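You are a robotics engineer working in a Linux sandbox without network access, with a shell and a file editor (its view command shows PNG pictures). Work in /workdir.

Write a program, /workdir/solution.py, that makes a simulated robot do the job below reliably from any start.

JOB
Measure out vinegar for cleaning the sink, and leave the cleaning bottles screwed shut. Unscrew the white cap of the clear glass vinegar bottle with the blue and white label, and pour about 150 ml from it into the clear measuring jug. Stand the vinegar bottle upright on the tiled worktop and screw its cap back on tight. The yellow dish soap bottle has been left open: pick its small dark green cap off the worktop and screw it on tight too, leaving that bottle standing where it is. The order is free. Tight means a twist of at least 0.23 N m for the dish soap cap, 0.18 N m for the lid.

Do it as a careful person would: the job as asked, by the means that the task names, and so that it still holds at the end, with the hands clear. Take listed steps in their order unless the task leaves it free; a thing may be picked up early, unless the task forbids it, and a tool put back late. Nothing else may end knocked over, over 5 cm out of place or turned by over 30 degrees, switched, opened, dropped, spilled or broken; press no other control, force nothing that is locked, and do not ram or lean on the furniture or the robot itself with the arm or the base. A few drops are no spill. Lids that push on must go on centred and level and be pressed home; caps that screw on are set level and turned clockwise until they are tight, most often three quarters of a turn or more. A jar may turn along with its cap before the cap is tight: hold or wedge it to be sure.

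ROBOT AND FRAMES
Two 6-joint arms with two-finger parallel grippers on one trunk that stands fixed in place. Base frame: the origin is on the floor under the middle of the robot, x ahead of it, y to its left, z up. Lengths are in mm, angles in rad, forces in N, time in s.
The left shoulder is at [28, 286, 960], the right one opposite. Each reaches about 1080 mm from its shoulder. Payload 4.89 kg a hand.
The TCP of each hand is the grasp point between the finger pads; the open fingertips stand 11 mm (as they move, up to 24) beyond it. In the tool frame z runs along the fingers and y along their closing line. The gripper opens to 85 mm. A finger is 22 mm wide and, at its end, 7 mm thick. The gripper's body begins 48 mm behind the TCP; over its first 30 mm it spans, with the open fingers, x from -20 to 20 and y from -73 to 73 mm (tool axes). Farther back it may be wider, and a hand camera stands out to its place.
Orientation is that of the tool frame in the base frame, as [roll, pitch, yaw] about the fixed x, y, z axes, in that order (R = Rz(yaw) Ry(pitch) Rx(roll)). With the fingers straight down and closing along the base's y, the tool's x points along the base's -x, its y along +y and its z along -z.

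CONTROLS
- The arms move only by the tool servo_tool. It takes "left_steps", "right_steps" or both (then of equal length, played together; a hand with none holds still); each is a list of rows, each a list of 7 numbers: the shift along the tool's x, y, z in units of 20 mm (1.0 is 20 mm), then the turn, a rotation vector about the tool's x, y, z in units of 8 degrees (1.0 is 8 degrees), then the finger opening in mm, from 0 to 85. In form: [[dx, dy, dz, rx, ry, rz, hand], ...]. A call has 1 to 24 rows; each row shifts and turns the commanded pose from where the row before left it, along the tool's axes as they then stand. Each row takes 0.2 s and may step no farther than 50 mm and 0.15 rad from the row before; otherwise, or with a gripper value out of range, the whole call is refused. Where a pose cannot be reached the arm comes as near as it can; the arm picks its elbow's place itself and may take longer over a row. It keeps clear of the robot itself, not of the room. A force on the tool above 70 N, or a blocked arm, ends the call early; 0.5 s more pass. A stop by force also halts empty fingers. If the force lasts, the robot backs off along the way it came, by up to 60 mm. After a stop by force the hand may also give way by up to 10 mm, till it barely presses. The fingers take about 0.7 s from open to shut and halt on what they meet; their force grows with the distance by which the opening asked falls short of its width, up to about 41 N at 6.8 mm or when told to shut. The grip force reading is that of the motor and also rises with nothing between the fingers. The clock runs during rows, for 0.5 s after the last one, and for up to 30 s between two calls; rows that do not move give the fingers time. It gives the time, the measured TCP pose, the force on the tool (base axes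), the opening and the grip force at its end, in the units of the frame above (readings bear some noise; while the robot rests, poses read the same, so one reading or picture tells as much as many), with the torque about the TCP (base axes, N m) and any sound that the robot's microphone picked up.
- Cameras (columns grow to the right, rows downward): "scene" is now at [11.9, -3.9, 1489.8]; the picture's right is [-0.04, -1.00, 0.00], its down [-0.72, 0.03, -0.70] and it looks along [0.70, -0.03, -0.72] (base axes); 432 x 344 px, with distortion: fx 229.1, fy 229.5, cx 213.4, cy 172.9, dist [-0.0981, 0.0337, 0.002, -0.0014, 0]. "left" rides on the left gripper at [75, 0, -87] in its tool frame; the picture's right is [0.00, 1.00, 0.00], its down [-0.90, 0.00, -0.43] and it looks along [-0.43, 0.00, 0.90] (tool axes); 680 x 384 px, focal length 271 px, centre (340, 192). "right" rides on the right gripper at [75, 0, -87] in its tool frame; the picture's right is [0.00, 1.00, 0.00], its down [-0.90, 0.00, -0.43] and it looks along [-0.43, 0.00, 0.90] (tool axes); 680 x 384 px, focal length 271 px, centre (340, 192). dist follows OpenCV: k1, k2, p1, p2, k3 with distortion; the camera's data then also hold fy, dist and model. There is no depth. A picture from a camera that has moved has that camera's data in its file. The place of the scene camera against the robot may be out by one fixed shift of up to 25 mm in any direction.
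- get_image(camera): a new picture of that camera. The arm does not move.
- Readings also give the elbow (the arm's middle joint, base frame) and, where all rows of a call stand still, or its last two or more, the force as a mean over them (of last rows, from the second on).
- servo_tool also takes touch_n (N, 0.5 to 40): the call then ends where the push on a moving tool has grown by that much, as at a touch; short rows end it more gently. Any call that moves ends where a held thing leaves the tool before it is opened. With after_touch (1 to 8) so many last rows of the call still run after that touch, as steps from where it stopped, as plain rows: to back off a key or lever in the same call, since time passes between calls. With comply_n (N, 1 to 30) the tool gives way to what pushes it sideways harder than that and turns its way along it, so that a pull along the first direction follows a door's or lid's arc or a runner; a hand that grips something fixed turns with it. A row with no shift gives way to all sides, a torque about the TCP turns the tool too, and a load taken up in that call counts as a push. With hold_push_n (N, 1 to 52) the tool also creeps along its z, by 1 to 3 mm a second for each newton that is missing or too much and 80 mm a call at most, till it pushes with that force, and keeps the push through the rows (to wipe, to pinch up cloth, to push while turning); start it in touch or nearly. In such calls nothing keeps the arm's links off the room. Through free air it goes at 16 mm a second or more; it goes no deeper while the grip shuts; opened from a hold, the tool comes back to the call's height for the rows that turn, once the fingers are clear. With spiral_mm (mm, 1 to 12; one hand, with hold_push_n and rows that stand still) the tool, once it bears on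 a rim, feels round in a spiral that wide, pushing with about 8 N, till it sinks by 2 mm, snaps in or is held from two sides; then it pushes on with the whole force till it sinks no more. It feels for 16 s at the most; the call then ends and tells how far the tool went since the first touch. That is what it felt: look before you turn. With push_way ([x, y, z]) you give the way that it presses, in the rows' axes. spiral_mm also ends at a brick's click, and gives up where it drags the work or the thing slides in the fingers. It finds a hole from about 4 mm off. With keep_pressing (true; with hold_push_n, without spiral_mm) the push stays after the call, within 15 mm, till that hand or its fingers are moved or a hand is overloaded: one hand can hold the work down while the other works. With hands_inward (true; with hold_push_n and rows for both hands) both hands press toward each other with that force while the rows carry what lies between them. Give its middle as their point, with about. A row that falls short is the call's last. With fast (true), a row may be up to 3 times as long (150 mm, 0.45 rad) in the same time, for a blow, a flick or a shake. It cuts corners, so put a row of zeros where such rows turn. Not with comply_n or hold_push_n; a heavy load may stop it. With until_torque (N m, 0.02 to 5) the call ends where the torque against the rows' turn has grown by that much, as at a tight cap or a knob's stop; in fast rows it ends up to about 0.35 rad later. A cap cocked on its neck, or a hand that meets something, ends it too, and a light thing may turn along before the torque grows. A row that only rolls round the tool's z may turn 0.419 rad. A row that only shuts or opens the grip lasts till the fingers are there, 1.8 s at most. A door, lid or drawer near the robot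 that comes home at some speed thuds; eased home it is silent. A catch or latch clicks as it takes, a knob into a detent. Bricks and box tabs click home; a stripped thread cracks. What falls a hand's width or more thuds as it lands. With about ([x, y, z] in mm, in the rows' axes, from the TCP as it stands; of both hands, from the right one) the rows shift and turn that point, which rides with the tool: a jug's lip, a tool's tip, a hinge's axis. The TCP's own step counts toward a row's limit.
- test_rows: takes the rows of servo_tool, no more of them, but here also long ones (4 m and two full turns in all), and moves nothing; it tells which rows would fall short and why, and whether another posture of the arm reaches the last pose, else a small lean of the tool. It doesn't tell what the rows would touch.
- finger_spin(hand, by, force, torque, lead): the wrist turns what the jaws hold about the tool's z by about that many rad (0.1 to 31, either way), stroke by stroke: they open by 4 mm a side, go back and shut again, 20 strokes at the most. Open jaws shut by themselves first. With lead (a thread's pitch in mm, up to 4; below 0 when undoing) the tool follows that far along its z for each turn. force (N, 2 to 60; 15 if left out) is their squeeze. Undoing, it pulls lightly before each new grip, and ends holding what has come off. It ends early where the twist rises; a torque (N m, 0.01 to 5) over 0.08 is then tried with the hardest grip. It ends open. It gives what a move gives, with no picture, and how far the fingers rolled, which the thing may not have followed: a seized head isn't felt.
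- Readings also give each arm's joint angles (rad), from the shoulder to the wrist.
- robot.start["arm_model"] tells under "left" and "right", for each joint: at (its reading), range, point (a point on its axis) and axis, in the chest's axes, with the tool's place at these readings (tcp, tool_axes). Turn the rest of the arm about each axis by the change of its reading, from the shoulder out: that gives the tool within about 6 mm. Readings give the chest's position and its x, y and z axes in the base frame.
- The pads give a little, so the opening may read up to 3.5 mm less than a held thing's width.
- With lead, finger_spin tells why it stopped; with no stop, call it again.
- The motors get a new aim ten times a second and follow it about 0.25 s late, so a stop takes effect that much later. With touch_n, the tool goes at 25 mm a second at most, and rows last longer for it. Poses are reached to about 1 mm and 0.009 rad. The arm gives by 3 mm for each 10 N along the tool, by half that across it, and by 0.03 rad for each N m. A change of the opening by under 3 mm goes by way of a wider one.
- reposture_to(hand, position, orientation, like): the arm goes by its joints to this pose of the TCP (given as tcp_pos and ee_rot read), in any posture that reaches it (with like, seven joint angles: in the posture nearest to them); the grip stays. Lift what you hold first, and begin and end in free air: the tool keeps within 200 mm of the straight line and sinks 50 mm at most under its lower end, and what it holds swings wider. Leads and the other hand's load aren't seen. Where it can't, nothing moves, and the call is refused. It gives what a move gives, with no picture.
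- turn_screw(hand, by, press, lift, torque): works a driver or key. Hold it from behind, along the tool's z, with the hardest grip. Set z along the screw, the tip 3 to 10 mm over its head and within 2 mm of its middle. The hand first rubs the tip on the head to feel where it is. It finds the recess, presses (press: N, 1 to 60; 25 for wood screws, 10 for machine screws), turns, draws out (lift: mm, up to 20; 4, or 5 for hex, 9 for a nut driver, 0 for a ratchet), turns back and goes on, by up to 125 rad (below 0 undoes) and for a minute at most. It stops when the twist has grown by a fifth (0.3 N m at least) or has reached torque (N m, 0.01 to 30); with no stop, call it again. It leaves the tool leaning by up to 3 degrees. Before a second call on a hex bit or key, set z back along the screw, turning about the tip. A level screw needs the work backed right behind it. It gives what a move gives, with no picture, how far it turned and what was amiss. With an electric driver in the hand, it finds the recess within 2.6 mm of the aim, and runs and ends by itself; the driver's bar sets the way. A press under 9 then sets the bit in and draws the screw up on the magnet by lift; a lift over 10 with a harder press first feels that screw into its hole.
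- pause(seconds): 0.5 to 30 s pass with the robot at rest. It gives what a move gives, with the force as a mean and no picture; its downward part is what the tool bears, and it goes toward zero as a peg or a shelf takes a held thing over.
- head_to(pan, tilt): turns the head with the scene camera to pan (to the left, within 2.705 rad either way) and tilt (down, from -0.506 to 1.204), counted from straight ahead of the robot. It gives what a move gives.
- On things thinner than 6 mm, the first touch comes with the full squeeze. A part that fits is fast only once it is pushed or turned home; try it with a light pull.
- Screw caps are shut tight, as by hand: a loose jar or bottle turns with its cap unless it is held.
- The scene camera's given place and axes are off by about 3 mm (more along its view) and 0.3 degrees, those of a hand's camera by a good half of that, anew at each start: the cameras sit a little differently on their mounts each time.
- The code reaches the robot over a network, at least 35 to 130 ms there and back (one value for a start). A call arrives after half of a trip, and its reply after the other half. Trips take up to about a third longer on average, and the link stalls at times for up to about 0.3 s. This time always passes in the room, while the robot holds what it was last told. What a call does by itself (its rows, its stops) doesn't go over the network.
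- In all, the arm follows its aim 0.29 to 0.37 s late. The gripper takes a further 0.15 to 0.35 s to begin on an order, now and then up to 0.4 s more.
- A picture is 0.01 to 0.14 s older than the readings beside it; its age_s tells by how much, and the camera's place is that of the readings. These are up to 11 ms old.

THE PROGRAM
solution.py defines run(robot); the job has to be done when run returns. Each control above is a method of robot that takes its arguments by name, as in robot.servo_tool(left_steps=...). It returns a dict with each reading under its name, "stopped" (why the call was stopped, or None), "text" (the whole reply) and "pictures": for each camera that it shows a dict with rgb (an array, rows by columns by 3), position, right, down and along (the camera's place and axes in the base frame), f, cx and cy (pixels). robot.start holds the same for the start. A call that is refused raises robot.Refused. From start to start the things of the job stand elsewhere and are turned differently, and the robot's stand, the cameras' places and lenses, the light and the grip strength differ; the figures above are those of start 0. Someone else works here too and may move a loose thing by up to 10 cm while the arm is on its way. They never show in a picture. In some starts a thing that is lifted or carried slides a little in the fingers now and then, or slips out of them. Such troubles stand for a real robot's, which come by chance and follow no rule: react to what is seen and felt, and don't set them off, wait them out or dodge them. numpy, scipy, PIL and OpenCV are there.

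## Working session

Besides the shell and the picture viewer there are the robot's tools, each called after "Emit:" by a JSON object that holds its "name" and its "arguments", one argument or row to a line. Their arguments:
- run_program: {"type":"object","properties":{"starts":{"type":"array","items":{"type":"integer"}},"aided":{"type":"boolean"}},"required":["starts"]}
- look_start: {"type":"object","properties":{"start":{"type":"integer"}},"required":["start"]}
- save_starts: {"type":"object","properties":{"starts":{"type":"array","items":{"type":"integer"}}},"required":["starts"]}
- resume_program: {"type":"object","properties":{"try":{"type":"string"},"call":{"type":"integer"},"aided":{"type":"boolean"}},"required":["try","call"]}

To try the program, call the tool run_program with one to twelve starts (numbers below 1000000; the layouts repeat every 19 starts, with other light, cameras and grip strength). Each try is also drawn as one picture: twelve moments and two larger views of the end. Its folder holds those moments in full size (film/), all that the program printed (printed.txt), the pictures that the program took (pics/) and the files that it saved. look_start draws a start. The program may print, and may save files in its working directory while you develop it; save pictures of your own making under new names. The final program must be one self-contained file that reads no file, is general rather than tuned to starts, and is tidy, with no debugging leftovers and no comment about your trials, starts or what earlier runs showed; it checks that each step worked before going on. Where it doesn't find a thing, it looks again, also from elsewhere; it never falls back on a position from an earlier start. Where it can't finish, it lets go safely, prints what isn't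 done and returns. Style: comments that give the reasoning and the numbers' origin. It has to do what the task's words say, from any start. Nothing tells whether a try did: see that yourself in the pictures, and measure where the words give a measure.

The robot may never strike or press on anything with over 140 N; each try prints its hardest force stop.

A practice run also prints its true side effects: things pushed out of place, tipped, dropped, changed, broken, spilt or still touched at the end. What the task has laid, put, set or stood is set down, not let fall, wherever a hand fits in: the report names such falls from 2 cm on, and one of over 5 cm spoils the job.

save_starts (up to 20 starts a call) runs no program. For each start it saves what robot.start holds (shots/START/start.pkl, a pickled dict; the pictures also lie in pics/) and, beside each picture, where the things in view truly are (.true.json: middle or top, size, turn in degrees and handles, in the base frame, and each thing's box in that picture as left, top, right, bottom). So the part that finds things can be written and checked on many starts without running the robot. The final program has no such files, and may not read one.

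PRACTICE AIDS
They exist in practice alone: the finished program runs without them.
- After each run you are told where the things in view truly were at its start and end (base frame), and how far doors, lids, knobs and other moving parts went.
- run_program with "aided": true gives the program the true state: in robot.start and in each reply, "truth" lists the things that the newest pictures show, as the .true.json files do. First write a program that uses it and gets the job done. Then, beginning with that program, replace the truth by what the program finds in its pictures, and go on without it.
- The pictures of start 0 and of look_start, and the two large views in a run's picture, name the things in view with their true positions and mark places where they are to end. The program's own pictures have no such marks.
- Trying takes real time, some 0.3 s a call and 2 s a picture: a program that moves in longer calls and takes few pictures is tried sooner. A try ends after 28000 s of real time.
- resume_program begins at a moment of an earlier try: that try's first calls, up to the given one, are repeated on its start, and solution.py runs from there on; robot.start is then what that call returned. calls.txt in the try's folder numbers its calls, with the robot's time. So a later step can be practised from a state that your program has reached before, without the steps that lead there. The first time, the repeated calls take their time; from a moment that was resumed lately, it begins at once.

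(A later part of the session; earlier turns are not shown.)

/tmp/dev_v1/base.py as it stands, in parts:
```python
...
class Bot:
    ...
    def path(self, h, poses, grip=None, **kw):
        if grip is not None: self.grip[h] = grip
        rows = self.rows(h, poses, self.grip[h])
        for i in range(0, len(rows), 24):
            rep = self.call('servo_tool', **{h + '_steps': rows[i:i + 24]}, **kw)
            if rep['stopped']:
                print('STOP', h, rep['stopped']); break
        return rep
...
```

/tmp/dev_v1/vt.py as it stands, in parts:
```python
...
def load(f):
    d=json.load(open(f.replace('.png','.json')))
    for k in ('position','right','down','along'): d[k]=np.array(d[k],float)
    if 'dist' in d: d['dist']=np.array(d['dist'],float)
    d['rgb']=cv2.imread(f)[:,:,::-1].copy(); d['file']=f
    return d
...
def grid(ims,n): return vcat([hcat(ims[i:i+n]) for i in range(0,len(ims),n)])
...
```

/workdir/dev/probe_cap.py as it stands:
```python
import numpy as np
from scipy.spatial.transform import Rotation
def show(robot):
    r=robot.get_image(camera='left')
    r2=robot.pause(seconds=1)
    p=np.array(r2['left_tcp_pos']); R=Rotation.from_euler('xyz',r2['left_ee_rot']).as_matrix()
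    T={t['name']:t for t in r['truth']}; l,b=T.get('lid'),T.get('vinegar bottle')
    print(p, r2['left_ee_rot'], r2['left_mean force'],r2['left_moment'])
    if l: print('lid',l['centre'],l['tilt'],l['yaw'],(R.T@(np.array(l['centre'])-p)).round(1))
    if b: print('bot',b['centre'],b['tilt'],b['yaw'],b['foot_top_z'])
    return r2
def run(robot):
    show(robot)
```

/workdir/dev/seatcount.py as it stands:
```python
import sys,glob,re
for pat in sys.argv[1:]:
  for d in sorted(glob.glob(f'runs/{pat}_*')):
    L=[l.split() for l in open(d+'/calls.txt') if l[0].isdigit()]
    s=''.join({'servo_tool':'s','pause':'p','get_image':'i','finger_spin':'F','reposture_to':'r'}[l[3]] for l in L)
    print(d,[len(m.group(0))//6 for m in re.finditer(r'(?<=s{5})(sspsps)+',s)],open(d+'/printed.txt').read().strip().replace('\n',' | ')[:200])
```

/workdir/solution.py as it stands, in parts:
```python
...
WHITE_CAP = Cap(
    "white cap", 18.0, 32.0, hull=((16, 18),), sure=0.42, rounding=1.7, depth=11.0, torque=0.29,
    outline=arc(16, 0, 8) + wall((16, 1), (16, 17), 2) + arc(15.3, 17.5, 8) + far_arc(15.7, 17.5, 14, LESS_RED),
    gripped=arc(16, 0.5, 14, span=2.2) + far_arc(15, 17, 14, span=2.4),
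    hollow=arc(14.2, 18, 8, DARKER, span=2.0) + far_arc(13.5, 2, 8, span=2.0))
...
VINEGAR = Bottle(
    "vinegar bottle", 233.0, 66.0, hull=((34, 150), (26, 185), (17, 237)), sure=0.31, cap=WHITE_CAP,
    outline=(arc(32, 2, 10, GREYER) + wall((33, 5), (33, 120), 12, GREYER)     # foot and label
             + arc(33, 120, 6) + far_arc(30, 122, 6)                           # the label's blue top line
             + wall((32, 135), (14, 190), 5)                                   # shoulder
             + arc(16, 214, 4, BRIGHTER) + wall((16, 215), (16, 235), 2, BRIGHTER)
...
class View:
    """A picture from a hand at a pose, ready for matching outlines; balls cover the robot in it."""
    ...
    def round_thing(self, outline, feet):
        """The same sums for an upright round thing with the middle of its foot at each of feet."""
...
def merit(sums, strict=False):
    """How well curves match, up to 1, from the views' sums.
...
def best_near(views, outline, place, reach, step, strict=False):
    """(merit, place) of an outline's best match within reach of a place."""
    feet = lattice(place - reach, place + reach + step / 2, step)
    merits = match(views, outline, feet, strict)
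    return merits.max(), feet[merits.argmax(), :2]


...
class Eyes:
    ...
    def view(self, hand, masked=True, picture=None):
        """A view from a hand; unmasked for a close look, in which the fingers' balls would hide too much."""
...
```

Emit:
{"name": "run_program", "arguments": {
  "starts": [198,199,200,201,202,203,204,205,206,207,208,209]
}}

```text
start 198: the program ran to its end; ended at 859 s after 277 calls; force stops 0; side effects: none; picture: runs/048_start198/film.png
truly, at the start (base frame, mm): vinegar bottle middle [505.0, 131.0, 1019.0], turned -51.0 degrees; measuring jug middle [458.0, -203.0, 975.0], turned -106.0 degrees; tiled worktop top [770.0, 20.0, 903.0], turned -90.0 degrees; dish soap bottle middle [631.0, 166.0, 996.0], turned -147.0 degrees; lid middle [505.0, 131.0, 1130.0], turned -51.0 degrees; dish soap cap middle [480.0, 250.0, 911.0], turned -90.0 degrees
truly, at the end (base frame, mm): vinegar bottle middle [598.0, 13.0, 1019.0], turned -62.0 degrees; measuring jug middle [458.0, -203.0, 975.0], turned -106.0 degrees; tiled worktop top [770.0, 20.0, 903.0], turned -90.0 degrees; dish soap bottle middle [631.0, 166.0, 996.0], turned -148.0 degrees; kettle lid middle [796.0, 594.0, 1118.0], turned to -0.0 degrees (shut 0.0, open 82.0); kettle switch middle [722.0, 512.0, 941.0], turned to 0.0 degrees (shut 0.0, open 14.0); dish soap cap middle [631.0, 166.0, 1084.0], turned 156.0 degrees; kettle middle [805.0, 567.0, 1017.0], turned -70.0 degrees; lid middle [598.0, 13.0, 1131.0], turned -28.0 degrees; kettle base middle [794.0, 597.0, 914.0], turned -70.0 degrees
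truly, parts that move: kettle lid turns from 0 (shut) to 82 (open) degrees: -0 at the start, -0 to -0 on the way, -0 at the end; kettle switch turns from 0 (shut) to 14 (open) degrees: 0 at the start, 0 to 0 on the way, 0 at the end; left low cupboard door turns from 0 (shut) to 108 (open) degrees: 0 at the start, 0 to 0 on the way, 0 at the end; food waste caddy lid turns from 0 (shut) to 108 (open) degrees: -0 at the start, -0 to -0 on the way, -0 at the end
Trouble: the vinegar bottle has slipped in the hand
Trouble: the white cap did not meet the neck
Poured 150 ml by weight. All done.

start 199: the program ran to its end; ended at 607 s after 183 calls; force stops 0; side effects: none; picture: runs/048_start199/film.png
truly, at the start (base frame, mm): vinegar bottle middle [554.0, 16.0, 1019.0], turned 41.0 degrees; measuring jug middle [523.0, -327.0, 975.0], turned -2.0 degrees; tiled worktop top [770.0, 20.0, 903.0], turned -90.0 degrees; dish soap bottle middle [589.0, 337.0, 996.0], turned -105.0 degrees; lid middle [554.0, 16.0, 1130.0], turned 41.0 degrees; dish soap cap middle [480.0, 250.0, 911.0], turned -90.0 degrees
truly, at the end (base frame, mm): vinegar bottle middle [560.0, 13.0, 1019.0], turned 42.0 degrees; measuring jug middle [523.0, -327.0, 975.0], turned -2.0 degrees; tiled worktop top [770.0, 20.0, 903.0], turned -90.0 degrees; dish soap bottle middle [589.0, 337.0, 996.0], turned -105.0 degrees; dish soap cap middle [589.0, 337.0, 1084.0], turned 153.0 degrees; kettle lid middle [796.0, 594.0, 1118.0], turned to -0.0 degrees (shut 0.0, open 82.0); kettle switch middle [722.0, 512.0, 941.0], turned to 0.0 degrees (shut 0.0, open 14.0); lid middle [560.0, 13.0, 1131.0], turned 67.0 degrees; kettle middle [805.0, 567.0, 1017.0], turned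 -70.0 degrees; kettle base middle [794.0, 597.0, 914.0], turned -70.0 degrees
truly, parts that move: kettle lid turns from 0 (shut) to 82 (open) degrees: -0 at the start, -0 to -0 on the way, -0 at the end; kettle switch turns from 0 (shut) to 14 (open) degrees: 0 at the start, 0 to 0 on the way, 0 at the end; food waste caddy lid turns from 0 (shut) to 108 (open) degrees: -0 at the start, -0 to -0 on the way, -0 at the end
Poured 147 ml by weight. All done.

start 200: the program ran to its end; ended at 657 s after 187 calls; force stops 0; side effects: none; picture: runs/048_start200/film.png
truly, at the start (base frame, mm): vinegar bottle middle [590.0, 83.0, 1019.0], turned 8.0 degrees; measuring jug middle [547.0, -364.0, 975.0], turned 78.0 degrees; tiled worktop top [820.0, -30.0, 903.0], turned -90.0 degrees; dish soap bottle middle [725.0, 143.0, 996.0], turned -78.0 degrees; lid middle [590.0, 83.0, 1130.0], turned 8.0 degrees
truly, at the end (base frame, mm): vinegar bottle middle [541.0, 45.0, 1019.0], turned 12.0 degrees; measuring jug middle [547.0, -364.0, 975.0], turned 78.0 degrees; tiled worktop top [820.0, -30.0, 903.0], turned -90.0 degrees; dish soap bottle middle [725.0, 143.0, 996.0], turned -78.0 degrees; kettle lid middle [846.0, 544.0, 1118.0], turned to -0.0 degrees (shut 0.0, open 82.0); kettle switch middle [772.0, 462.0, 941.0], turned to 0.0 degrees (shut 0.0, open 14.0); lid middle [541.0, 45.0, 1131.0], turned -83.0 degrees; dish soap cap middle [725.0, 143.0, 1084.0], turned 142.0 degrees; kettle middle [855.0, 517.0, 1017.0], turned -70.0 degrees; kettle base middle [844.0, 547.0, 914.0], turned -70.0 degrees
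truly, parts that move: kettle lid turns from 0 (shut) to 82 (open) degrees: -0 at the start, -0 to -0 on the way, -0 at the end; kettle switch turns from 0 (shut) to 14 (open) degrees: 0 at the start, 0 to 0 on the way, 0 at the end; food waste caddy lid turns from 0 (shut) to 108 (open) degrees: -0 at the start, -0 to -0 on the way, -0 at the end
Poured 147 ml by weight. All done.

start 201: the program ran to its end; ended at 640 s after 191 calls; force stops 0; side effects: none; picture: runs/048_start201/film.png
truly, at the start (base frame, mm): vinegar bottle middle [595.0, 166.0, 1019.0], turned 131.0 degrees; measuring jug middle [566.0, -224.0, 975.0], turned 60.0 degrees; tiled worktop top [870.0, 20.0, 903.0], turned -90.0 degrees; dish soap bottle middle [728.0, 330.0, 996.0], turned -33.0 degrees; lid middle [595.0, 166.0, 1130.0], turned 131.0 degrees
truly, at the end (base frame, mm): vinegar bottle middle [659.0, 45.0, 1019.0], turned 132.0 degrees; measuring jug middle [566.0, -224.0, 975.0], turned 60.0 degrees; tiled worktop top [870.0, 20.0, 903.0], turned -90.0 degrees; dish soap bottle middle [729.0, 328.0, 996.0], turned -34.0 degrees; dish soap cap middle [729.0, 328.0, 1084.0], turned 166.0 degrees; kettle lid middle [896.0, 594.0, 1118.0], turned to -0.0 degrees (shut 0.0, open 82.0); kettle switch middle [822.0, 512.0, 941.0], turned to 0.0 degrees (shut 0.0, open 14.0); kettle middle [905.0, 567.0, 1017.0], turned -70.0 degrees; lid middle [659.0, 45.0, 1131.0], turned 164.0 degrees; kettle base middle [894.0, 597.0, 914.0], turned -70.0 degrees
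truly, parts that move: kettle lid turns from 0 (shut) to 82 (open) degrees: -0 at the start, -0 to -0 on the way, -0 at the end; kettle switch turns from 0 (shut) to 14 (open) degrees: 0 at the start, 0 to 0 on the way, 0 at the end
Poured 147 ml by weight. All done.

start 202: the program ran to its end; ended at 534 s after 172 calls; force stops 0; side effects: none; picture: runs/048_start202/film.png
truly, at the start (base frame, mm): vinegar bottle middle [623.0, -3.0, 1019.0], turned 164.0 degrees; measuring jug middle [591.0, -424.0, 975.0], turned -168.0 degrees; tiled worktop top [870.0, -80.0, 903.0], turned -90.0 degrees; dish soap bottle middle [765.0, 270.0, 996.0], turned -93.0 degrees; lid middle [623.0, -3.0, 1130.0], turned 164.0 degrees
truly, at the end (base frame, mm): vinegar bottle middle [587.0, 10.0, 1019.0], turned 164.0 degrees; measuring jug middle [591.0, -424.0, 975.0], turned -168.0 degrees; tiled worktop top [870.0, -80.0, 903.0], turned -90.0 degrees; dish soap bottle middle [765.0, 270.0, 996.0], turned -93.0 degrees; dish soap cap middle [765.0, 270.0, 1084.0], turned 169.0 degrees; kettle lid middle [896.0, 494.0, 1118.0], turned to -0.0 degrees (shut 0.0, open 82.0); lid middle [587.0, 10.0, 1131.0], turned -170.0 degrees; kettle switch middle [822.0, 412.0, 941.0], turned to 0.0 degrees (shut 0.0, open 14.0); kettle middle [905.0, 467.0, 1017.0], turned -70.0 degrees; kettle base middle [894.0, 497.0, 914.0], turned -70.0 degrees
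truly, parts that move: kettle switch turns from 0 (shut) to 14 (open) degrees: 0 at the start, 0 to 0 on the way, 0 at the end; kettle lid turns from 0 (shut) to 82 (open) degrees: -0 at the start, -0 to -0 on the way, -0 at the end; food waste caddy lid turns from 0 (shut) to 108 (open) degrees: -0 at the start, -0 to -0 on the way, -0 at the end
Poured 140 ml by weight. All done.

start 203: the program ran to its end; ended at 605 s after 176 calls; force stops 0; side effects: none; picture: runs/048_start203/film.png
truly, at the start (base frame, mm): vinegar bottle middle [655.0, -17.0, 1019.0], turned -113.0 degrees; measuring jug middle [545.0, -449.0, 975.0], turned -178.0 degrees; tiled worktop top [820.0, -30.0, 903.0], turned -90.0 degrees; dish soap bottle middle [763.0, 228.0, 996.0], turned 169.0 degrees; lid middle [655.0, -17.0, 1130.0], turned -113.0 degrees; dish soap cap middle [530.0, 200.0, 911.0], turned -90.0 degrees
truly, at the end (base frame, mm): vinegar bottle middle [638.0, -29.0, 1019.0], turned -107.0 degrees; measuring jug middle [545.0, -449.0, 975.0], turned -178.0 degrees; tiled worktop top [820.0, -30.0, 903.0], turned -90.0 degrees; dish soap bottle middle [762.0, 226.0, 996.0], turned 167.0 degrees; kettle lid middle [846.0, 544.0, 1118.0], turned to -0.0 degrees (shut 0.0, open 82.0); dish soap cap middle [762.0, 226.0, 1084.0], turned 163.0 degrees; kettle switch middle [772.0, 462.0, 941.0], turned to 0.0 degrees (shut 0.0, open 14.0); lid middle [638.0, -29.0, 1131.0], turned -65.0 degrees; kettle middle [855.0, 517.0, 1017.0], turned -70.0 degrees; kettle base middle [844.0, 547.0, 914.0], turned -70.0 degrees
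truly, parts that move: food waste caddy lid turns from 0 (shut) to 108 (open) degrees: -0 at the start, -0 to -0 on the way, -0 at the end; kettle switch turns from 0 (shut) to 14 (open) degrees: 0 at the start, 0 to 0 on the way, 0 at the end; kettle lid turns from 0 (shut) to 82 (open) degrees: -0 at the start, -0 to -0 on the way, -0 at the end; top drawer slides from 0 (shut) to 640 (open) mm: 0 at the start, 0 to 0 on the way, 0 at the end
Poured 156 ml by weight. All done.

start 204: the program ran to its end; ended at 627 s after 179 calls; force stops 0; side effects: none; picture: runs/048_start204/film.png
truly, at the start (base frame, mm): vinegar bottle middle [524.0, -10.0, 1019.0], turned -97.0 degrees; measuring jug middle [547.0, -460.0, 975.0], turned -165.0 degrees; tiled worktop top [770.0, -30.0, 903.0], turned -90.0 degrees; dish soap bottle middle [690.0, 146.0, 996.0], turned -46.0 degrees; lid middle [524.0, -10.0, 1130.0], turned -97.0 degrees; dish soap cap middle [480.0, 200.0, 911.0], turned -90.0 degrees
truly, at the end (base frame, mm): vinegar bottle middle [486.0, -26.0, 1019.0], turned -102.0 degrees; measuring jug middle [547.0, -460.0, 975.0], turned -165.0 degrees; tiled worktop top [770.0, -30.0, 903.0], turned -90.0 degrees; dish soap bottle middle [691.0, 146.0, 996.0], turned -47.0 degrees; lid middle [486.0, -26.0, 1131.0], turned -87.0 degrees; kettle lid middle [796.0, 544.0, 1118.0], turned to -0.0 degrees (shut 0.0, open 82.0); kettle switch middle [722.0, 462.0, 941.0], turned to 0.0 degrees (shut 0.0, open 14.0); dish soap cap middle [691.0, 146.0, 1084.0], turned 157.0 degrees; kettle middle [805.0, 517.0, 1017.0], turned -70.0 degrees; kettle base middle [794.0, 547.0, 914.0], turned -70.0 degrees
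truly, parts that move: kettle switch turns from 0 (shut) to 14 (open) degrees: 0 at the start, 0 to 0 on the way, 0 at the end; kettle lid turns from 0 (shut) to 82 (open) degrees: -0 at the start, -0 to -0 on the way, -0 at the end; food waste caddy lid turns from 0 (shut) to 108 (open) degrees: -0 at the start, -0 to -0 on the way, -0 at the end; top drawer slides from 0 (shut) to 640 (open) mm: 0 at the start, 0 to 0 on the way, 0 at the end
Poured 149 ml by weight. All done.

start 205: the program ran to its end; ended at 749 s after 219 calls; force stops 0; side effects: none; picture: runs/048_start205/film.png
truly, at the start (base frame, mm): vinegar bottle middle [558.0, 75.0, 1019.0], turned 168.0 degrees; measuring jug middle [509.0, -184.0, 975.0], turned -172.0 degrees; tiled worktop top [770.0, -30.0, 903.0], turned -90.0 degrees; dish soap bottle middle [663.0, 163.0, 996.0], turned 110.0 degrees; lid middle [558.0, 75.0, 1130.0], turned 168.0 degrees; dish soap cap middle [480.0, 200.0, 911.0], turned -90.0 degrees
truly, at the end (base frame, mm): vinegar bottle middle [591.0, 325.0, 1019.0], turned 164.0 degrees; measuring jug middle [509.0, -184.0, 975.0], turned -172.0 degrees; tiled worktop top [770.0, -30.0, 903.0], turned -90.0 degrees; dish soap bottle middle [663.0, 163.0, 996.0], turned 109.0 degrees; lid middle [591.0, 325.0, 1131.0], turned -120.0 degrees; kettle lid middle [796.0, 544.0, 1118.0], turned to -0.0 degrees (shut 0.0, open 82.0); dish soap cap middle [663.0, 163.0, 1084.0], turned 157.0 degrees; kettle switch middle [722.0, 462.0, 941.0], turned to 0.0 degrees (shut 0.0, open 14.0); kettle middle [805.0, 517.0, 1017.0], turned -70.0 degrees; kettle base middle [794.0, 547.0, 914.0], turned -70.0 degrees
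truly, parts that move: kettle lid turns from 0 (shut) to 82 (open) degrees: -0 at the start, -0 to -0 on the way, -0 at the end; kettle switch turns from 0 (shut) to 14 (open) degrees: 0 at the start, 0 to 0 on the way, 0 at the end; left low cupboard door turns from 0 (shut) to 108 (open) degrees: 0 at the start, 0 to 0 on the way, 0 at the end; food waste caddy lid turns from 0 (shut) to 108 (open) degrees: -0 at the start, -0 to -0 on the way, -0 at the end
Poured 152 ml by weight. All done.

start 206: the program ran to its end; ended at 635 s after 192 calls; force stops 0; side effects: none; picture: runs/048_start206/film.png
truly, at the start (base frame, mm): vinegar bottle middle [566.0, 63.0, 1019.0], turned 41.0 degrees; measuring jug middle [581.0, -78.0, 975.0], turned -13.0 degrees; tiled worktop top [820.0, 20.0, 903.0], turned -90.0 degrees; dish soap bottle middle [680.0, 346.0, 996.0], turned -13.0 degrees; lid middle [566.0, 63.0, 1130.0], turned 41.0 degrees
truly, at the end (base frame, mm): vinegar bottle middle [644.0, 113.0, 1019.0], turned 43.0 degrees; measuring jug middle [581.0, -78.0, 975.0], turned -13.0 degrees; tiled worktop top [820.0, 20.0, 903.0], turned -90.0 degrees; dish soap bottle middle [680.0, 344.0, 996.0], turned -13.0 degrees; dish soap cap middle [680.0, 344.0, 1084.0], turned 153.0 degrees; kettle lid middle [846.0, 594.0, 1118.0], turned to -0.0 degrees (shut 0.0, open 82.0); kettle switch middle [772.0, 512.0, 941.0], turned to 0.0 degrees (shut 0.0, open 14.0); kettle middle [855.0, 567.0, 1017.0], turned -70.0 degrees; lid middle [644.0, 113.0, 1131.0], turned 72.0 degrees; kettle base middle [844.0, 597.0, 914.0], turned -70.0 degrees
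truly, parts that move: kettle lid turns from 0 (shut) to 82 (open) degrees: -0 at the start, -0 to -0 on the way, -0 at the end; kettle switch turns from 0 (shut) to 14 (open) degrees: 0 at the start, 0 to 0 on the way, 0 at the end; food waste caddy lid turns from 0 (shut) to 108 (open) degrees: -0 at the start, -0 to -0 on the way, -0 at the end
Poured 156 ml by weight. All done.

start 207: the program ran to its end; ended at 695 s after 208 calls; force stops 0; side effects: none; picture: runs/048_start207/film.png
truly, at the start (base frame, mm): vinegar bottle middle [596.0, 52.0, 1019.0], turned -77.0 degrees; measuring jug middle [535.0, -188.0, 975.0], turned 142.0 degrees; tiled worktop top [770.0, -30.0, 903.0], turned -90.0 degrees; dish soap bottle middle [622.0, 214.0, 996.0], turned 171.0 degrees; lid middle [596.0, 52.0, 1130.0], turned -77.0 degrees; dish soap cap middle [480.0, 200.0, 911.0], turned -90.0 degrees
truly, at the end (base frame, mm): vinegar bottle middle [597.0, 51.0, 1019.0], turned -59.0 degrees; measuring jug middle [535.0, -188.0, 975.0], turned 142.0 degrees; tiled worktop top [770.0, -30.0, 903.0], turned -90.0 degrees; dish soap bottle middle [622.0, 216.0, 996.0], turned 171.0 degrees; dish soap cap middle [622.0, 216.0, 1084.0], turned 162.0 degrees; kettle lid middle [796.0, 544.0, 1118.0], turned to -0.0 degrees (shut 0.0, open 82.0); kettle switch middle [722.0, 462.0, 941.0], turned to 0.0 degrees (shut 0.0, open 14.0); kettle middle [805.0, 517.0, 1017.0], turned -70.0 degrees; lid middle [597.0, 51.0, 1131.0], turned -52.0 degrees; kettle base middle [794.0, 547.0, 914.0], turned -70.0 degrees
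truly, parts that move: kettle lid turns from 0 (shut) to 82 (open) degrees: -0 at the start, -0 to -0 on the way, -0 at the end; kettle switch turns from 0 (shut) to 14 (open) degrees: 0 at the start, 0 to 0 on the way, 0 at the end; food waste caddy lid turns from 0 (shut) to 108 (open) degrees: -0 at the start, -0 to -0 on the way, -0 at the end
Poured 142 ml by weight. All done.

start 208: the program ran to its end; ended at 662 s after 207 calls; force stops 0; side effects: none; picture: runs/048_start208/film.png
truly, at the start (base frame, mm): vinegar bottle middle [633.0, 171.0, 1019.0], turned -3.0 degrees; measuring jug middle [540.0, -132.0, 975.0], turned 25.0 degrees; tiled worktop top [820.0, 20.0, 903.0], turned -90.0 degrees; dish soap bottle middle [755.0, 200.0, 996.0], turned 148.0 degrees; lid middle [633.0, 171.0, 1130.0], turned -3.0 degrees
truly, at the end (base frame, mm): vinegar bottle middle [646.0, 325.0, 1019.0], turned 34.0 degrees; measuring jug middle [540.0, -132.0, 975.0], turned 25.0 degrees; tiled worktop top [820.0, 20.0, 903.0], turned -90.0 degrees; dish soap bottle middle [755.0, 201.0, 996.0], turned 149.0 degrees; lid middle [646.0, 325.0, 1131.0], turned 37.0 degrees; kettle lid middle [846.0, 594.0, 1118.0], turned to -0.0 degrees (shut 0.0, open 82.0); kettle switch middle [772.0, 512.0, 941.0], turned to 0.0 degrees (shut 0.0, open 14.0); dish soap cap middle [755.0, 201.0, 1084.0], turned 156.0 degrees; kettle middle [855.0, 567.0, 1017.0], turned -70.0 degrees; kettle base middle [844.0, 597.0, 914.0], turned -70.0 degrees
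truly, parts that move: kettle lid turns from 0 (shut) to 82 (open) degrees: -0 at the start, -0 to -0 on the way, -0 at the end; kettle switch turns from 0 (shut) to 14 (open) degrees: 0 at the start, 0 to 0 on the way, 0 at the end; food waste caddy lid turns from 0 (shut) to 108 (open) degrees: -0 at the start, -0 to -0 on the way, -0 at the end; left low cupboard door turns from 0 (shut) to 108 (open) degrees: 0 at the start, 0 to 0 on the way, 0 at the end
Poured 157 ml by weight. All done.

start 209: the program ran to its end; ended at 623 s after 181 calls; force stops 0; side effects: none; picture: runs/048_start209/film.png
truly, at the start (base frame, mm): vinegar bottle middle [594.0, -32.0, 1019.0], turned -110.0 degrees; measuring jug middle [591.0, -341.0, 975.0], turned -105.0 degrees; tiled worktop top [820.0, -30.0, 903.0], turned -90.0 degrees; dish soap bottle middle [751.0, 108.0, 996.0], turned 129.0 degrees; lid middle [594.0, -32.0, 1130.0], turned -110.0 degrees
truly, at the end (base frame, mm): vinegar bottle middle [537.0, 41.0, 1019.0], turned -110.0 degrees; measuring jug middle [591.0, -341.0, 975.0], turned -105.0 degrees; tiled worktop top [820.0, -30.0, 903.0], turned -90.0 degrees; dish soap bottle middle [752.0, 107.0, 996.0], turned 128.0 degrees; kettle lid middle [846.0, 544.0, 1118.0], turned to -0.0 degrees (shut 0.0, open 82.0); kettle switch middle [772.0, 462.0, 941.0], turned to 0.0 degrees (shut 0.0, open 14.0); lid middle [537.0, 41.0, 1131.0], turned -80.0 degrees; kettle middle [855.0, 517.0, 1017.0], turned -70.0 degrees; dish soap cap middle [752.0, 107.0, 1084.0], turned 153.0 degrees; kettle base middle [844.0, 547.0, 914.0], turned -70.0 degrees
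truly, parts that move: kettle switch turns from 0 (shut) to 14 (open) degrees: 0 at the start, 0 to 0 on the way, 0 at the end; kettle lid turns from 0 (shut) to 82 (open) degrees: -0 at the start, -0 to -0 on the way, -0 at the end; food waste caddy lid turns from 0 (shut) to 108 (open) degrees: -0 at the start, -0 to -0 on the way, -0 at the end; left low cupboard door turns from 0 (shut) to 108 (open) degrees: 0 at the start, 0 to 0 on the way, 0 at the end
Poured 145 ml by weight. All done.
```

View /workdir/runs/048_start198/film.png

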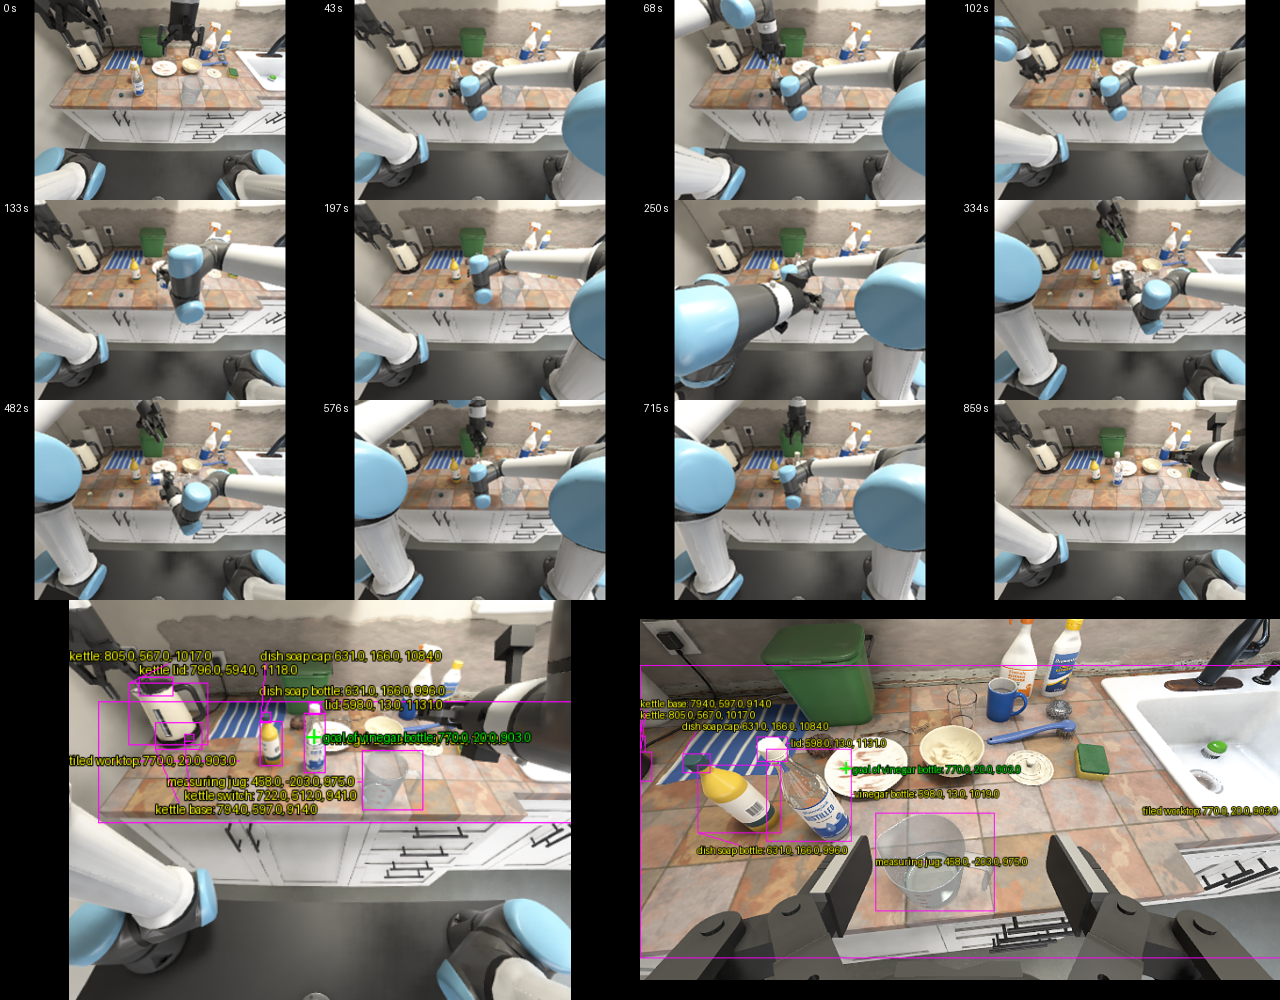

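```bash
cd /workdir && python3 dev/seatcount.py 048 && ls runs/048_start198/pics | grep png | tr '\n' ' ' && awk '{printf "%s:%s:%s ", $1,$2,substr($4,1,1)}' runs/048_start198/calls.txt
```

```text
runs/048_start198 [1, 1] Trouble: the vinegar bottle has slipped in the hand | Trouble: the white cap did not meet the neck | Poured 150 ml by weight. All done.
runs/048_start199 [1, 1] Poured 147 ml by weight. All done.
runs/048_start200 [2, 1] Poured 147 ml by weight. All done.
runs/048_start201 [3, 1] Poured 147 ml by weight. All done.
runs/048_start202 [1, 1] Poured 140 ml by weight. All done.
runs/048_start203 [1, 1] Poured 156 ml by weight. All done.
runs/048_start204 [1, 1] Poured 149 ml by weight. All done.
runs/048_start205 [3, 1] Poured 152 ml by weight. All done.
runs/048_start206 [3, 1] Poured 156 ml by weight. All done.
runs/048_start207 [3, 3] Poured 142 ml by weight. All done.
runs/048_start208 [3, 3] Poured 157 ml by weight. All done.
runs/048_start209 [1, 1] Poured 145 ml by weight. All done.
000_left.png 000_right.png 000_scene.png 002_left.png 008_right.png 009_left.png 013_right.png 014_left.png 017_right.png 029_left.png 033_left.png 055_left.png 068_left.png 088_right.png 090_right.png 091_left.png 093_right.png 104_left.png 107_left.png 111_left.png 123_left.png 126_left.png 166_left.png 169_left.png 178_left.png 181_left.png 195_right.png 204_left.png 206_left.png 213_right.png 214_left.png 217_right.png 226_left.png 229_left.png 249_left.png 257_right.png 259_left.png 261_left.png 272_right.png 273_left.png 275_right.png 284_left.png 287_left.png 306_left.png 315_right.png 1:2.0:s 2:2.1:g 3:4.4:s 4:9.5:r 5:10.7:s 6:13.4:s 7:13.5:g 8:13.6:g 9:28.9:s 10:32.8:s 11:32.8:g 12:33.4:g 13:36.7:s 14:36.8:g 15:43.0:s 16:45.1:s 17:46.0:s 18:47.3:s 19:48.1:s 20:50.0:s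 21:50.9:s 22:55.8:s 23:55.8:g 24:61.4:s 25:63.6:s 26:63.7:g 27:67.7:s 28:69.0:s 29:70.3:s 30:72.4:s 31:73.2:s 32:91.8:f 33:94.1:s 34:101.7:s 35:103.4:s 36:106.7:s 37:108.0:s 38:108.8:s 39:110.7:s 40:116.2:s 41:118.7:s 42:118.8:g 43:124.7:s 44:125.8:s 45:127.7:s 46:129.2:p 47:132.8:s 48:134.3:p 49:164.9:p 50:170.4:s 51:171.5:s 52:171.6:g 53:177.5:s 54:179.1:p 55:183.5:s 56:184.4:s 57:185.3:s 58:186.8:p 59:192.7:s 60:193.8:s 61:196.9:s 62:198.2:s 63:199.9:s 64:200.8:s 65:203.4:s 66:205.5:s 67:209.0:s 68:209.0:g 69:213.2:s 70:213.2:g 71:213.8:g 72:217.1:s 73:217.1:g 74:223.5:s 75:225.4:s 76:226.2:s 77:227.9:s 78:228.8:s 79:230.9:s 80:231.7:s 81:236.4:s 82:236.5:g 83:242.0:s 84:244.3:s 85:244.3:g 86:250.3:s 87:251.9:s 88:252.0:g 89:257.9:s 90:258.8:s 91:260.7:s 92:262.2:p 93:265.8:s 94:267.4:p 95:297.9:p 96:303.5:s 97:304.5:s 98:304.6:g 99:310.5:s 100:312.0:p 101:312.1:g 102:314.0:s 103:319.5:p 104:321.0:s 105:326.6:p 106:328.0:s 107:333.6:p 108:335.1:s 109:340.6:p 110:341.9:s 111:350.4:p 112:376.0:p 113:377.1:s 114:385.6:p 115:411.2:p 116:412.3:s 117:420.8:p 118:446.4:p 119:447.4:s 120:456.0:p 121:481.6:p 122:486.6:s 123:517.2:p 124:523.3:s 125:524.4:s 126:527.4:s 127:532.9:s 128:534.7:s 129:536.0:s 130:536.9:s 131:538.8:s 132:539.6:s 133:542.1:s 134:542.1:g 135:546.5:s 136:546.5:g 137:549.8:s 138:551.1:s 139:552.3:s 140:553.8:s 141:554.7:s 142:556.4:s 143:561.9:s 144:563.2:s 145:563.2:g 146:568.8:s 147:571.0:s 148:571.1:g 149:572.9:s 150:574.3:s 151:575.8:s 152:577.3:s 153:580.8:s 154:583.9:s 155:585.5:s 156:586.8:s 157:587.7:s 158:590.4:s 159:592.6:s 160:596.1:s 161:596.2:g 162:603.4:s 163:606.1:s 164:609.3:s 165:610.5:s 166:611.4:s 167:613.3:s 168:617.0:s 169:617.0:g 170:621.5:s 171:621.6:g 172:625.0:s 173:627.1:s 174:628.0:s 175:629.7:s 176:634.6:s 177:638.1:s 178:638.1:g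 179:638.7:g 180:642.0:s 181:642.1:g 182:648.5:s 183:650.4:s 184:651.2:s 185:652.5:s 186:653.4:s 187:655.5:s 188:656.3:s 189:661.2:s 190:661.3:g 191:666.8:s 192:669.1:s 193:669.1:g 194:670.9:s 195:672.4:s 196:673.9:s 197:675.4:s 198:678.3:s 199:680.6:s 200:682.4:s 201:684.0:p 202:685.9:s 203:687.5:p 204:689.3:s 205:693.8:s 206:697.7:s 207:711.0:f 208:712.2:s 209:713.1:s 210:715.4:s 211:715.4:g 212:721.0:s 213:722.9:s 214:724.2:s 215:725.0:s 216:727.7:s 217:730.0:s 218:733.9:s 219:733.9:g 220:737.9:s 221:737.9:g 222:741.8:s 223:741.8:g 224:744.7:s 225:746.0:s 226:747.2:s 227:748.5:s 228:750.6:s 229:751.4:s 230:753.1:s 231:756.5:s 232:760.7:s 233:760.8:g 234:761.3:g 235:764.5:s 236:764.5:g 237:770.6:s 238:772.8:s 239:773.7:s 240:775.0:s 241:775.8:s 242:777.7:s 243:778.6:s 244:783.1:s 245:783.1:g 246:788.6:s 247:790.9:s 248:791.0:g 249:792.7:s 250:794.2:s 251:795.6:s 252:797.1:s 253:799.9:s 254:802.1:s 255:804.0:s 256:805.6:p 257:807.4:s 258:809.0:p 259:810.9:s 260:815.3:s 261:818.8:s 262:831.1:f 263:832.4:s 264:833.2:s 265:835.5:s 266:835.6:g 267:841.1:s 268:842.2:s 269:843.7:s 270:844.5:s 271:847.2:s 272:849.5:s 273:854.2:s 274:854.4:g 275:855.6:s 276:856.4:s 277:858.7:s 
```

```bash
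cd /workdir && cat > /tmp/v198.py <<'E'
import sys; sys.path.insert(0,'dev'); sys.path.insert(0,'.')
from vt import *
import final_v4 as S
ims=[];V=[]
for n in ('166','169','226','229'):
    c=load(f'runs/048_start198/pics/{n}_left.png')
    im=cv2.resize(c['rgb'][110:330,220:460,::-1],None,fx=2.2,fy=2.2,interpolation=cv2.INTER_CUBIC)
    ims.append(im)
    A=np.array([c['right'],c['down'],c['along']]).T
    T=np.array([[0,1,0],[-0.9,0,-0.43],[-0.43,0,0.9]]).T
    T/=np.linalg.norm(T,axis=0)
    R=A@T.T; p=c['position']-R@S.CAMERA_IN_TOOL
    v=S.View(c,(p,R),np.zeros(3),np.zeros((0,4))); V.append(v)
    b,pl=S.best_near([v],S.VINEGAR.open_top,np.array([598.,13]),18,1,True)
    b,pl=S.best_near([v],S.VINEGAR.open_top,pl,1.5,.25,True)
    print(n,p.round(1),b,pl)
for vs in (V[:2],V[2:]):
    lengths = np.arange(-2.0, 38.0, 1)
    m = S.merit(view.round_thing(S.WHITE_CAP.gripped, view.tcp + np.outer(lengths, view.tool_axes[:, 2])) for view in vs)
    print(dict(zip(lengths.tolist(),m.round(2).tolist())))
cv2.imwrite('/tmp/a.png',grid(ims,2))
E
python3 /tmp/v198.py
cat > dev/probe_bot.py <<'E'
import numpy as np
from scipy.spatial.transform import Rotation
def run(robot):
    r=robot.get_image(camera='right')
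    r2=robot.pause(seconds=3)
    p=np.array(r2['right_tcp_pos']); R=Rotation.from_euler('xyz',r2['right_ee_rot']).as_matrix()
    T={t['name']:t for t in r['truth']}; b=T.get('vinegar bottle')
    print(p, r2['right_ee_rot'], r2['right_mean force'],r2['right_moment'],r2['right_grip_width'])
    if b: print('bot',b['centre'],b['tilt'],b['yaw'],b['foot_top_z'],(R.T@(np.array(b['centre'])-p)).round(1))
    for i in range(12):
        r2=robot.pause(seconds=1); print(r2['right_moment'],round(float(np.linalg.norm(r2['right_moment'])),3),r2['right_grip_width'])
E
cp dev/probe_bot.py solution.py
```

```text
166 [ 486.6  465.4 1192.3] 0.0 [578.5  -6.5]
169 [487.1 466.2 962. ] 0.0 [578.5  -6.5]
226 [ 598.    13.8 1210.1] 0.36169762276512163 [596.5  11.5]
229 [ 599.5   12.5 1212. ] 0.5006912841796874 [600.25  15.5 ]
{-2.0: -0.04, -1.0: -0.03, 0.0: -0.02, 1.0: -0.04, 2.0: -0.04, 3.0: -0.05, 4.0: -0.08, 5.0: -0.11, 6.0: -0.12, 7.0: -0.12, 8.0: -0.11, 9.0: -0.11, 10.0: -0.12, 11.0: -0.11, 12.0: -0.1, 13.0: -0.11, 14.0: -0.11, 15.0: -0.09, 16.0: -0.04, 17.0: -0.01, 18.0: -0.03, 19.0: -0.04, 20.0: -0.04, 21.0: -0.05, 22.0: -0.01, 23.0: 0.03, 24.0: 0.05, 25.0: 0.09, 26.0: 0.13, 27.0: 0.12, 28.0: 0.1, 29.0: 0.09, 30.0: 0.08, 31.0: 0.05, 32.0: 0.03, 33.0: 0.03, 34.0: 0.06, 35.0: 0.11, 36.0: 0.15, 37.0: 0.17}
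{-2.0: 0.03, -1.0: 0.02, 0.0: 0.03, 1.0: 0.03, 2.0: 0.03, 3.0: 0.05, 4.0: 0.04, 5.0: 0.03, 6.0: 0.02, 7.0: -0.0, 8.0: 0.01, 9.0: 0.05, 10.0: 0.07, 11.0: 0.07, 12.0: 0.03, 13.0: 0.03, 14.0: 0.03, 15.0: -0.01, 16.0: -0.02, 17.0: -0.01, 18.0: -0.02, 19.0: -0.03, 20.0: -0.01, 21.0: 0.03, 22.0: 0.1, 23.0: 0.13, 24.0: 0.16, 25.0: 0.17, 26.0: 0.19, 27.0: 0.23, 28.0: 0.24, 29.0: 0.23, 30.0: 0.21, 31.0: 0.18, 32.0: 0.14, 33.0: 0.09, 34.0: 0.06, 35.0: 0.04, 36.0: 0.04, 37.0: 0.07}
```

View /tmp/a.png

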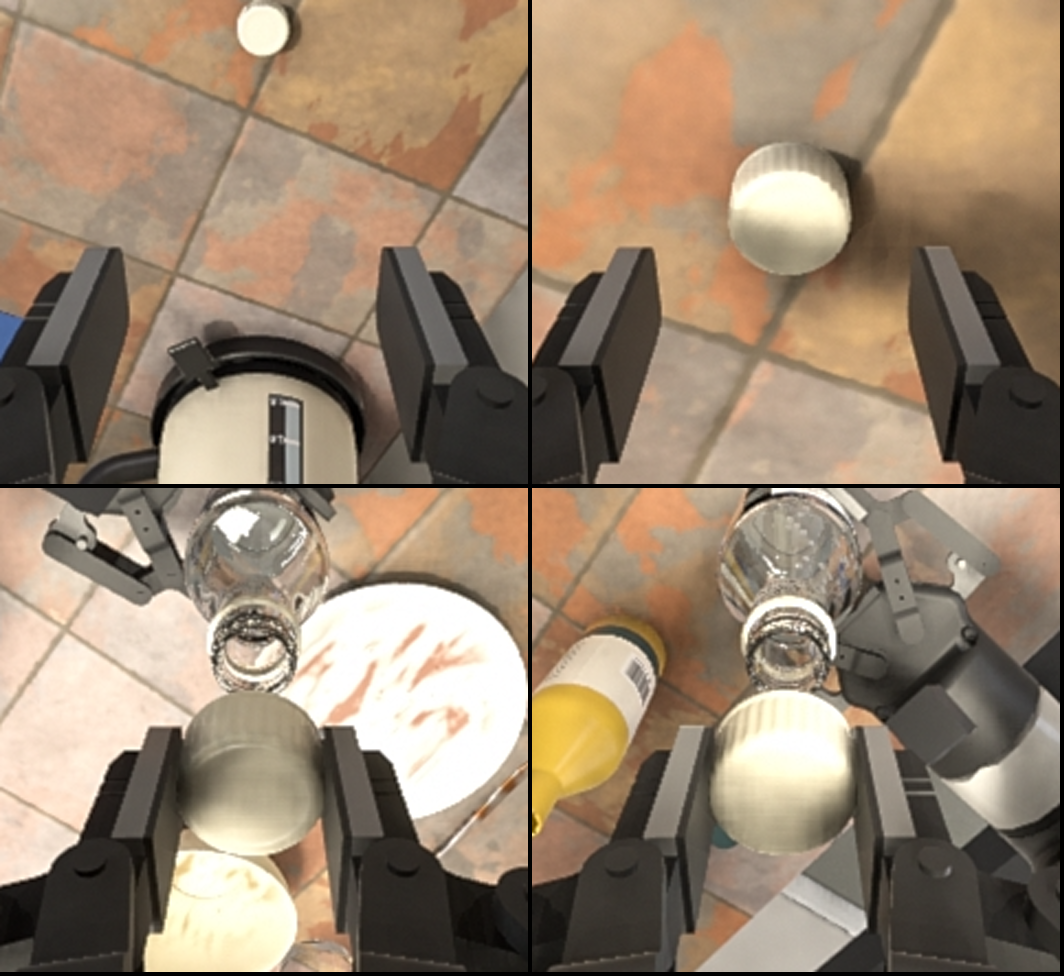

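Emit:
{"name": "resume_program", "arguments": {
  "try": "048_start198",
  "call": 53,
  "aided": true
}}

```text
start 198: the program ran to its end; ended at 200 s after 14 calls; force stops 0; side effects: vinegar tipped; vinegar is still touched; picture: runs/049_start198/film.png
truly, at the start (base frame, mm): vinegar bottle middle [505.0, 131.0, 1019.0], turned -51.0 degrees; measuring jug middle [458.0, -203.0, 975.0], turned -106.0 degrees; tiled worktop top [770.0, 20.0, 903.0], turned -90.0 degrees; dish soap bottle middle [631.0, 166.0, 996.0], turned -147.0 degrees; lid middle [505.0, 131.0, 1130.0], turned -51.0 degrees; dish soap cap middle [480.0, 250.0, 911.0], turned -90.0 degrees
truly, at the end (base frame, mm): vinegar bottle middle [440.0, -3.0, 1095.0], turned -25.0 degrees; measuring jug middle [458.0, -203.0, 975.0], turned -106.0 degrees; tiled worktop top [770.0, 20.0, 903.0], turned -90.0 degrees; dish soap bottle middle [631.0, 166.0, 996.0], turned -147.0 degrees; dish soap cap middle [480.0, 250.0, 911.0], turned -90.0 degrees; side plate middle [760.0, -40.0, 913.0], turned -90.0 degrees; cereal bowl middle [750.0, -250.0, 937.0], turned -90.0 degrees; worn rusty scourer middle [845.0, 90.0, 920.0], turned -50.0 degrees
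truly, parts that move: kettle lid turns from 0 (shut) to 82 (open) degrees: -0 at the start, -0 to -0 on the way, -0 at the end; kettle switch turns from 0 (shut) to 14 (open) degrees: 0 at the start, 0 to 0 on the way, 0 at the end; left low cupboard door turns from 0 (shut) to 108 (open) degrees: 0 at the start, 0 to 0 on the way, 0 at the end
[ 437.5  -23.4 1098.2] [-1.604, -0.171, -1.216] [-0.09, -0.09, -6.29] [-0.32, -0.02, 0.01] 63.7
bot [440.0, -3.0, 1095.0] 81 -25.0 [1036.0, 1153.0] [-18.5  -0.3   9.4]
[-0.35, 0.01, 0.0] 0.35 63.7
[-0.32, 0.02, 0.03] 0.322 63.7
[-0.35, 0.0, -0.03] 0.351 63.7
[-0.32, 0.02, 0.01] 0.321 63.7
[-0.33, 0.03, -0.01] 0.332 63.7
[-0.36, -0.02, 0.01] 0.361 63.7
[-0.33, 0.0, -0.02] 0.331 63.7
[-0.32, 0.03, 0.0] 0.321 63.7
[-0.38, 0.04, 0.01] 0.382 63.7
[-0.34, -0.01, 0.0] 0.34 63.7
[-0.33, 0.02, -0.02] 0.331 63.7
[-0.29, 0.0, -0.01] 0.29 63.7
```

```bash
cd /workdir && sed -i "s/('166','169','226','229')/('178','181','226','229')/" /tmp/v198.py && python3 /tmp/v198.py && cp dev/probe_cap.py solution.py
```

```text
178 [ 598.2   11.5 1210.6] 0.35966648162817566 [596.25   9.  ]
181 [ 598.6   11.4 1211.2] 0.5519810791015625 [599.25  13.  ]
226 [ 598.    13.8 1210.1] 0.36169762276512163 [596.5  11.5]
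229 [ 599.5   12.5 1212. ] 0.5006912841796874 [600.25  15.5 ]
{-2.0: 0.04, -1.0: 0.02, 0.0: 0.06, 1.0: 0.07, 2.0: 0.04, 3.0: -0.01, 4.0: 0.01, 5.0: 0.04, 6.0: 0.08, 7.0: 0.12, 8.0: 0.1, 9.0: 0.03, 10.0: 0.0, 11.0: -0.02, 12.0: -0.03, 13.0: -0.03, 14.0: -0.02, 15.0: 0.02, 16.0: 0.03, 17.0: 0.02, 18.0: 0.07, 19.0: 0.13, 20.0: 0.16, 21.0: 0.17, 22.0: 0.17, 23.0: 0.17, 24.0: 0.17, 25.0: 0.16, 26.0: 0.15, 27.0: 0.16, 28.0: 0.14, 29.0: 0.14, 30.0: 0.15, 31.0: 0.18, 32.0: 0.19, 33.0: 0.19, 34.0: 0.16, 35.0: 0.13, 36.0: 0.1, 37.0: 0.08}
{-2.0: 0.03, -1.0: 0.02, 0.0: 0.03, 1.0: 0.03, 2.0: 0.03, 3.0: 0.05, 4.0: 0.04, 5.0: 0.03, 6.0: 0.02, 7.0: -0.0, 8.0: 0.01, 9.0: 0.05, 10.0: 0.07, 11.0: 0.07, 12.0: 0.03, 13.0: 0.03, 14.0: 0.03, 15.0: -0.01, 16.0: -0.02, 17.0: -0.01, 18.0: -0.02, 19.0: -0.03, 20.0: -0.01, 21.0: 0.03, 22.0: 0.1, 23.0: 0.13, 24.0: 0.16, 25.0: 0.17, 26.0: 0.19, 27.0: 0.23, 28.0: 0.24, 29.0: 0.23, 30.0: 0.21, 31.0: 0.18, 32.0: 0.14, 33.0: 0.09, 34.0: 0.06, 35.0: 0.04, 36.0: 0.04, 37.0: 0.07}
```

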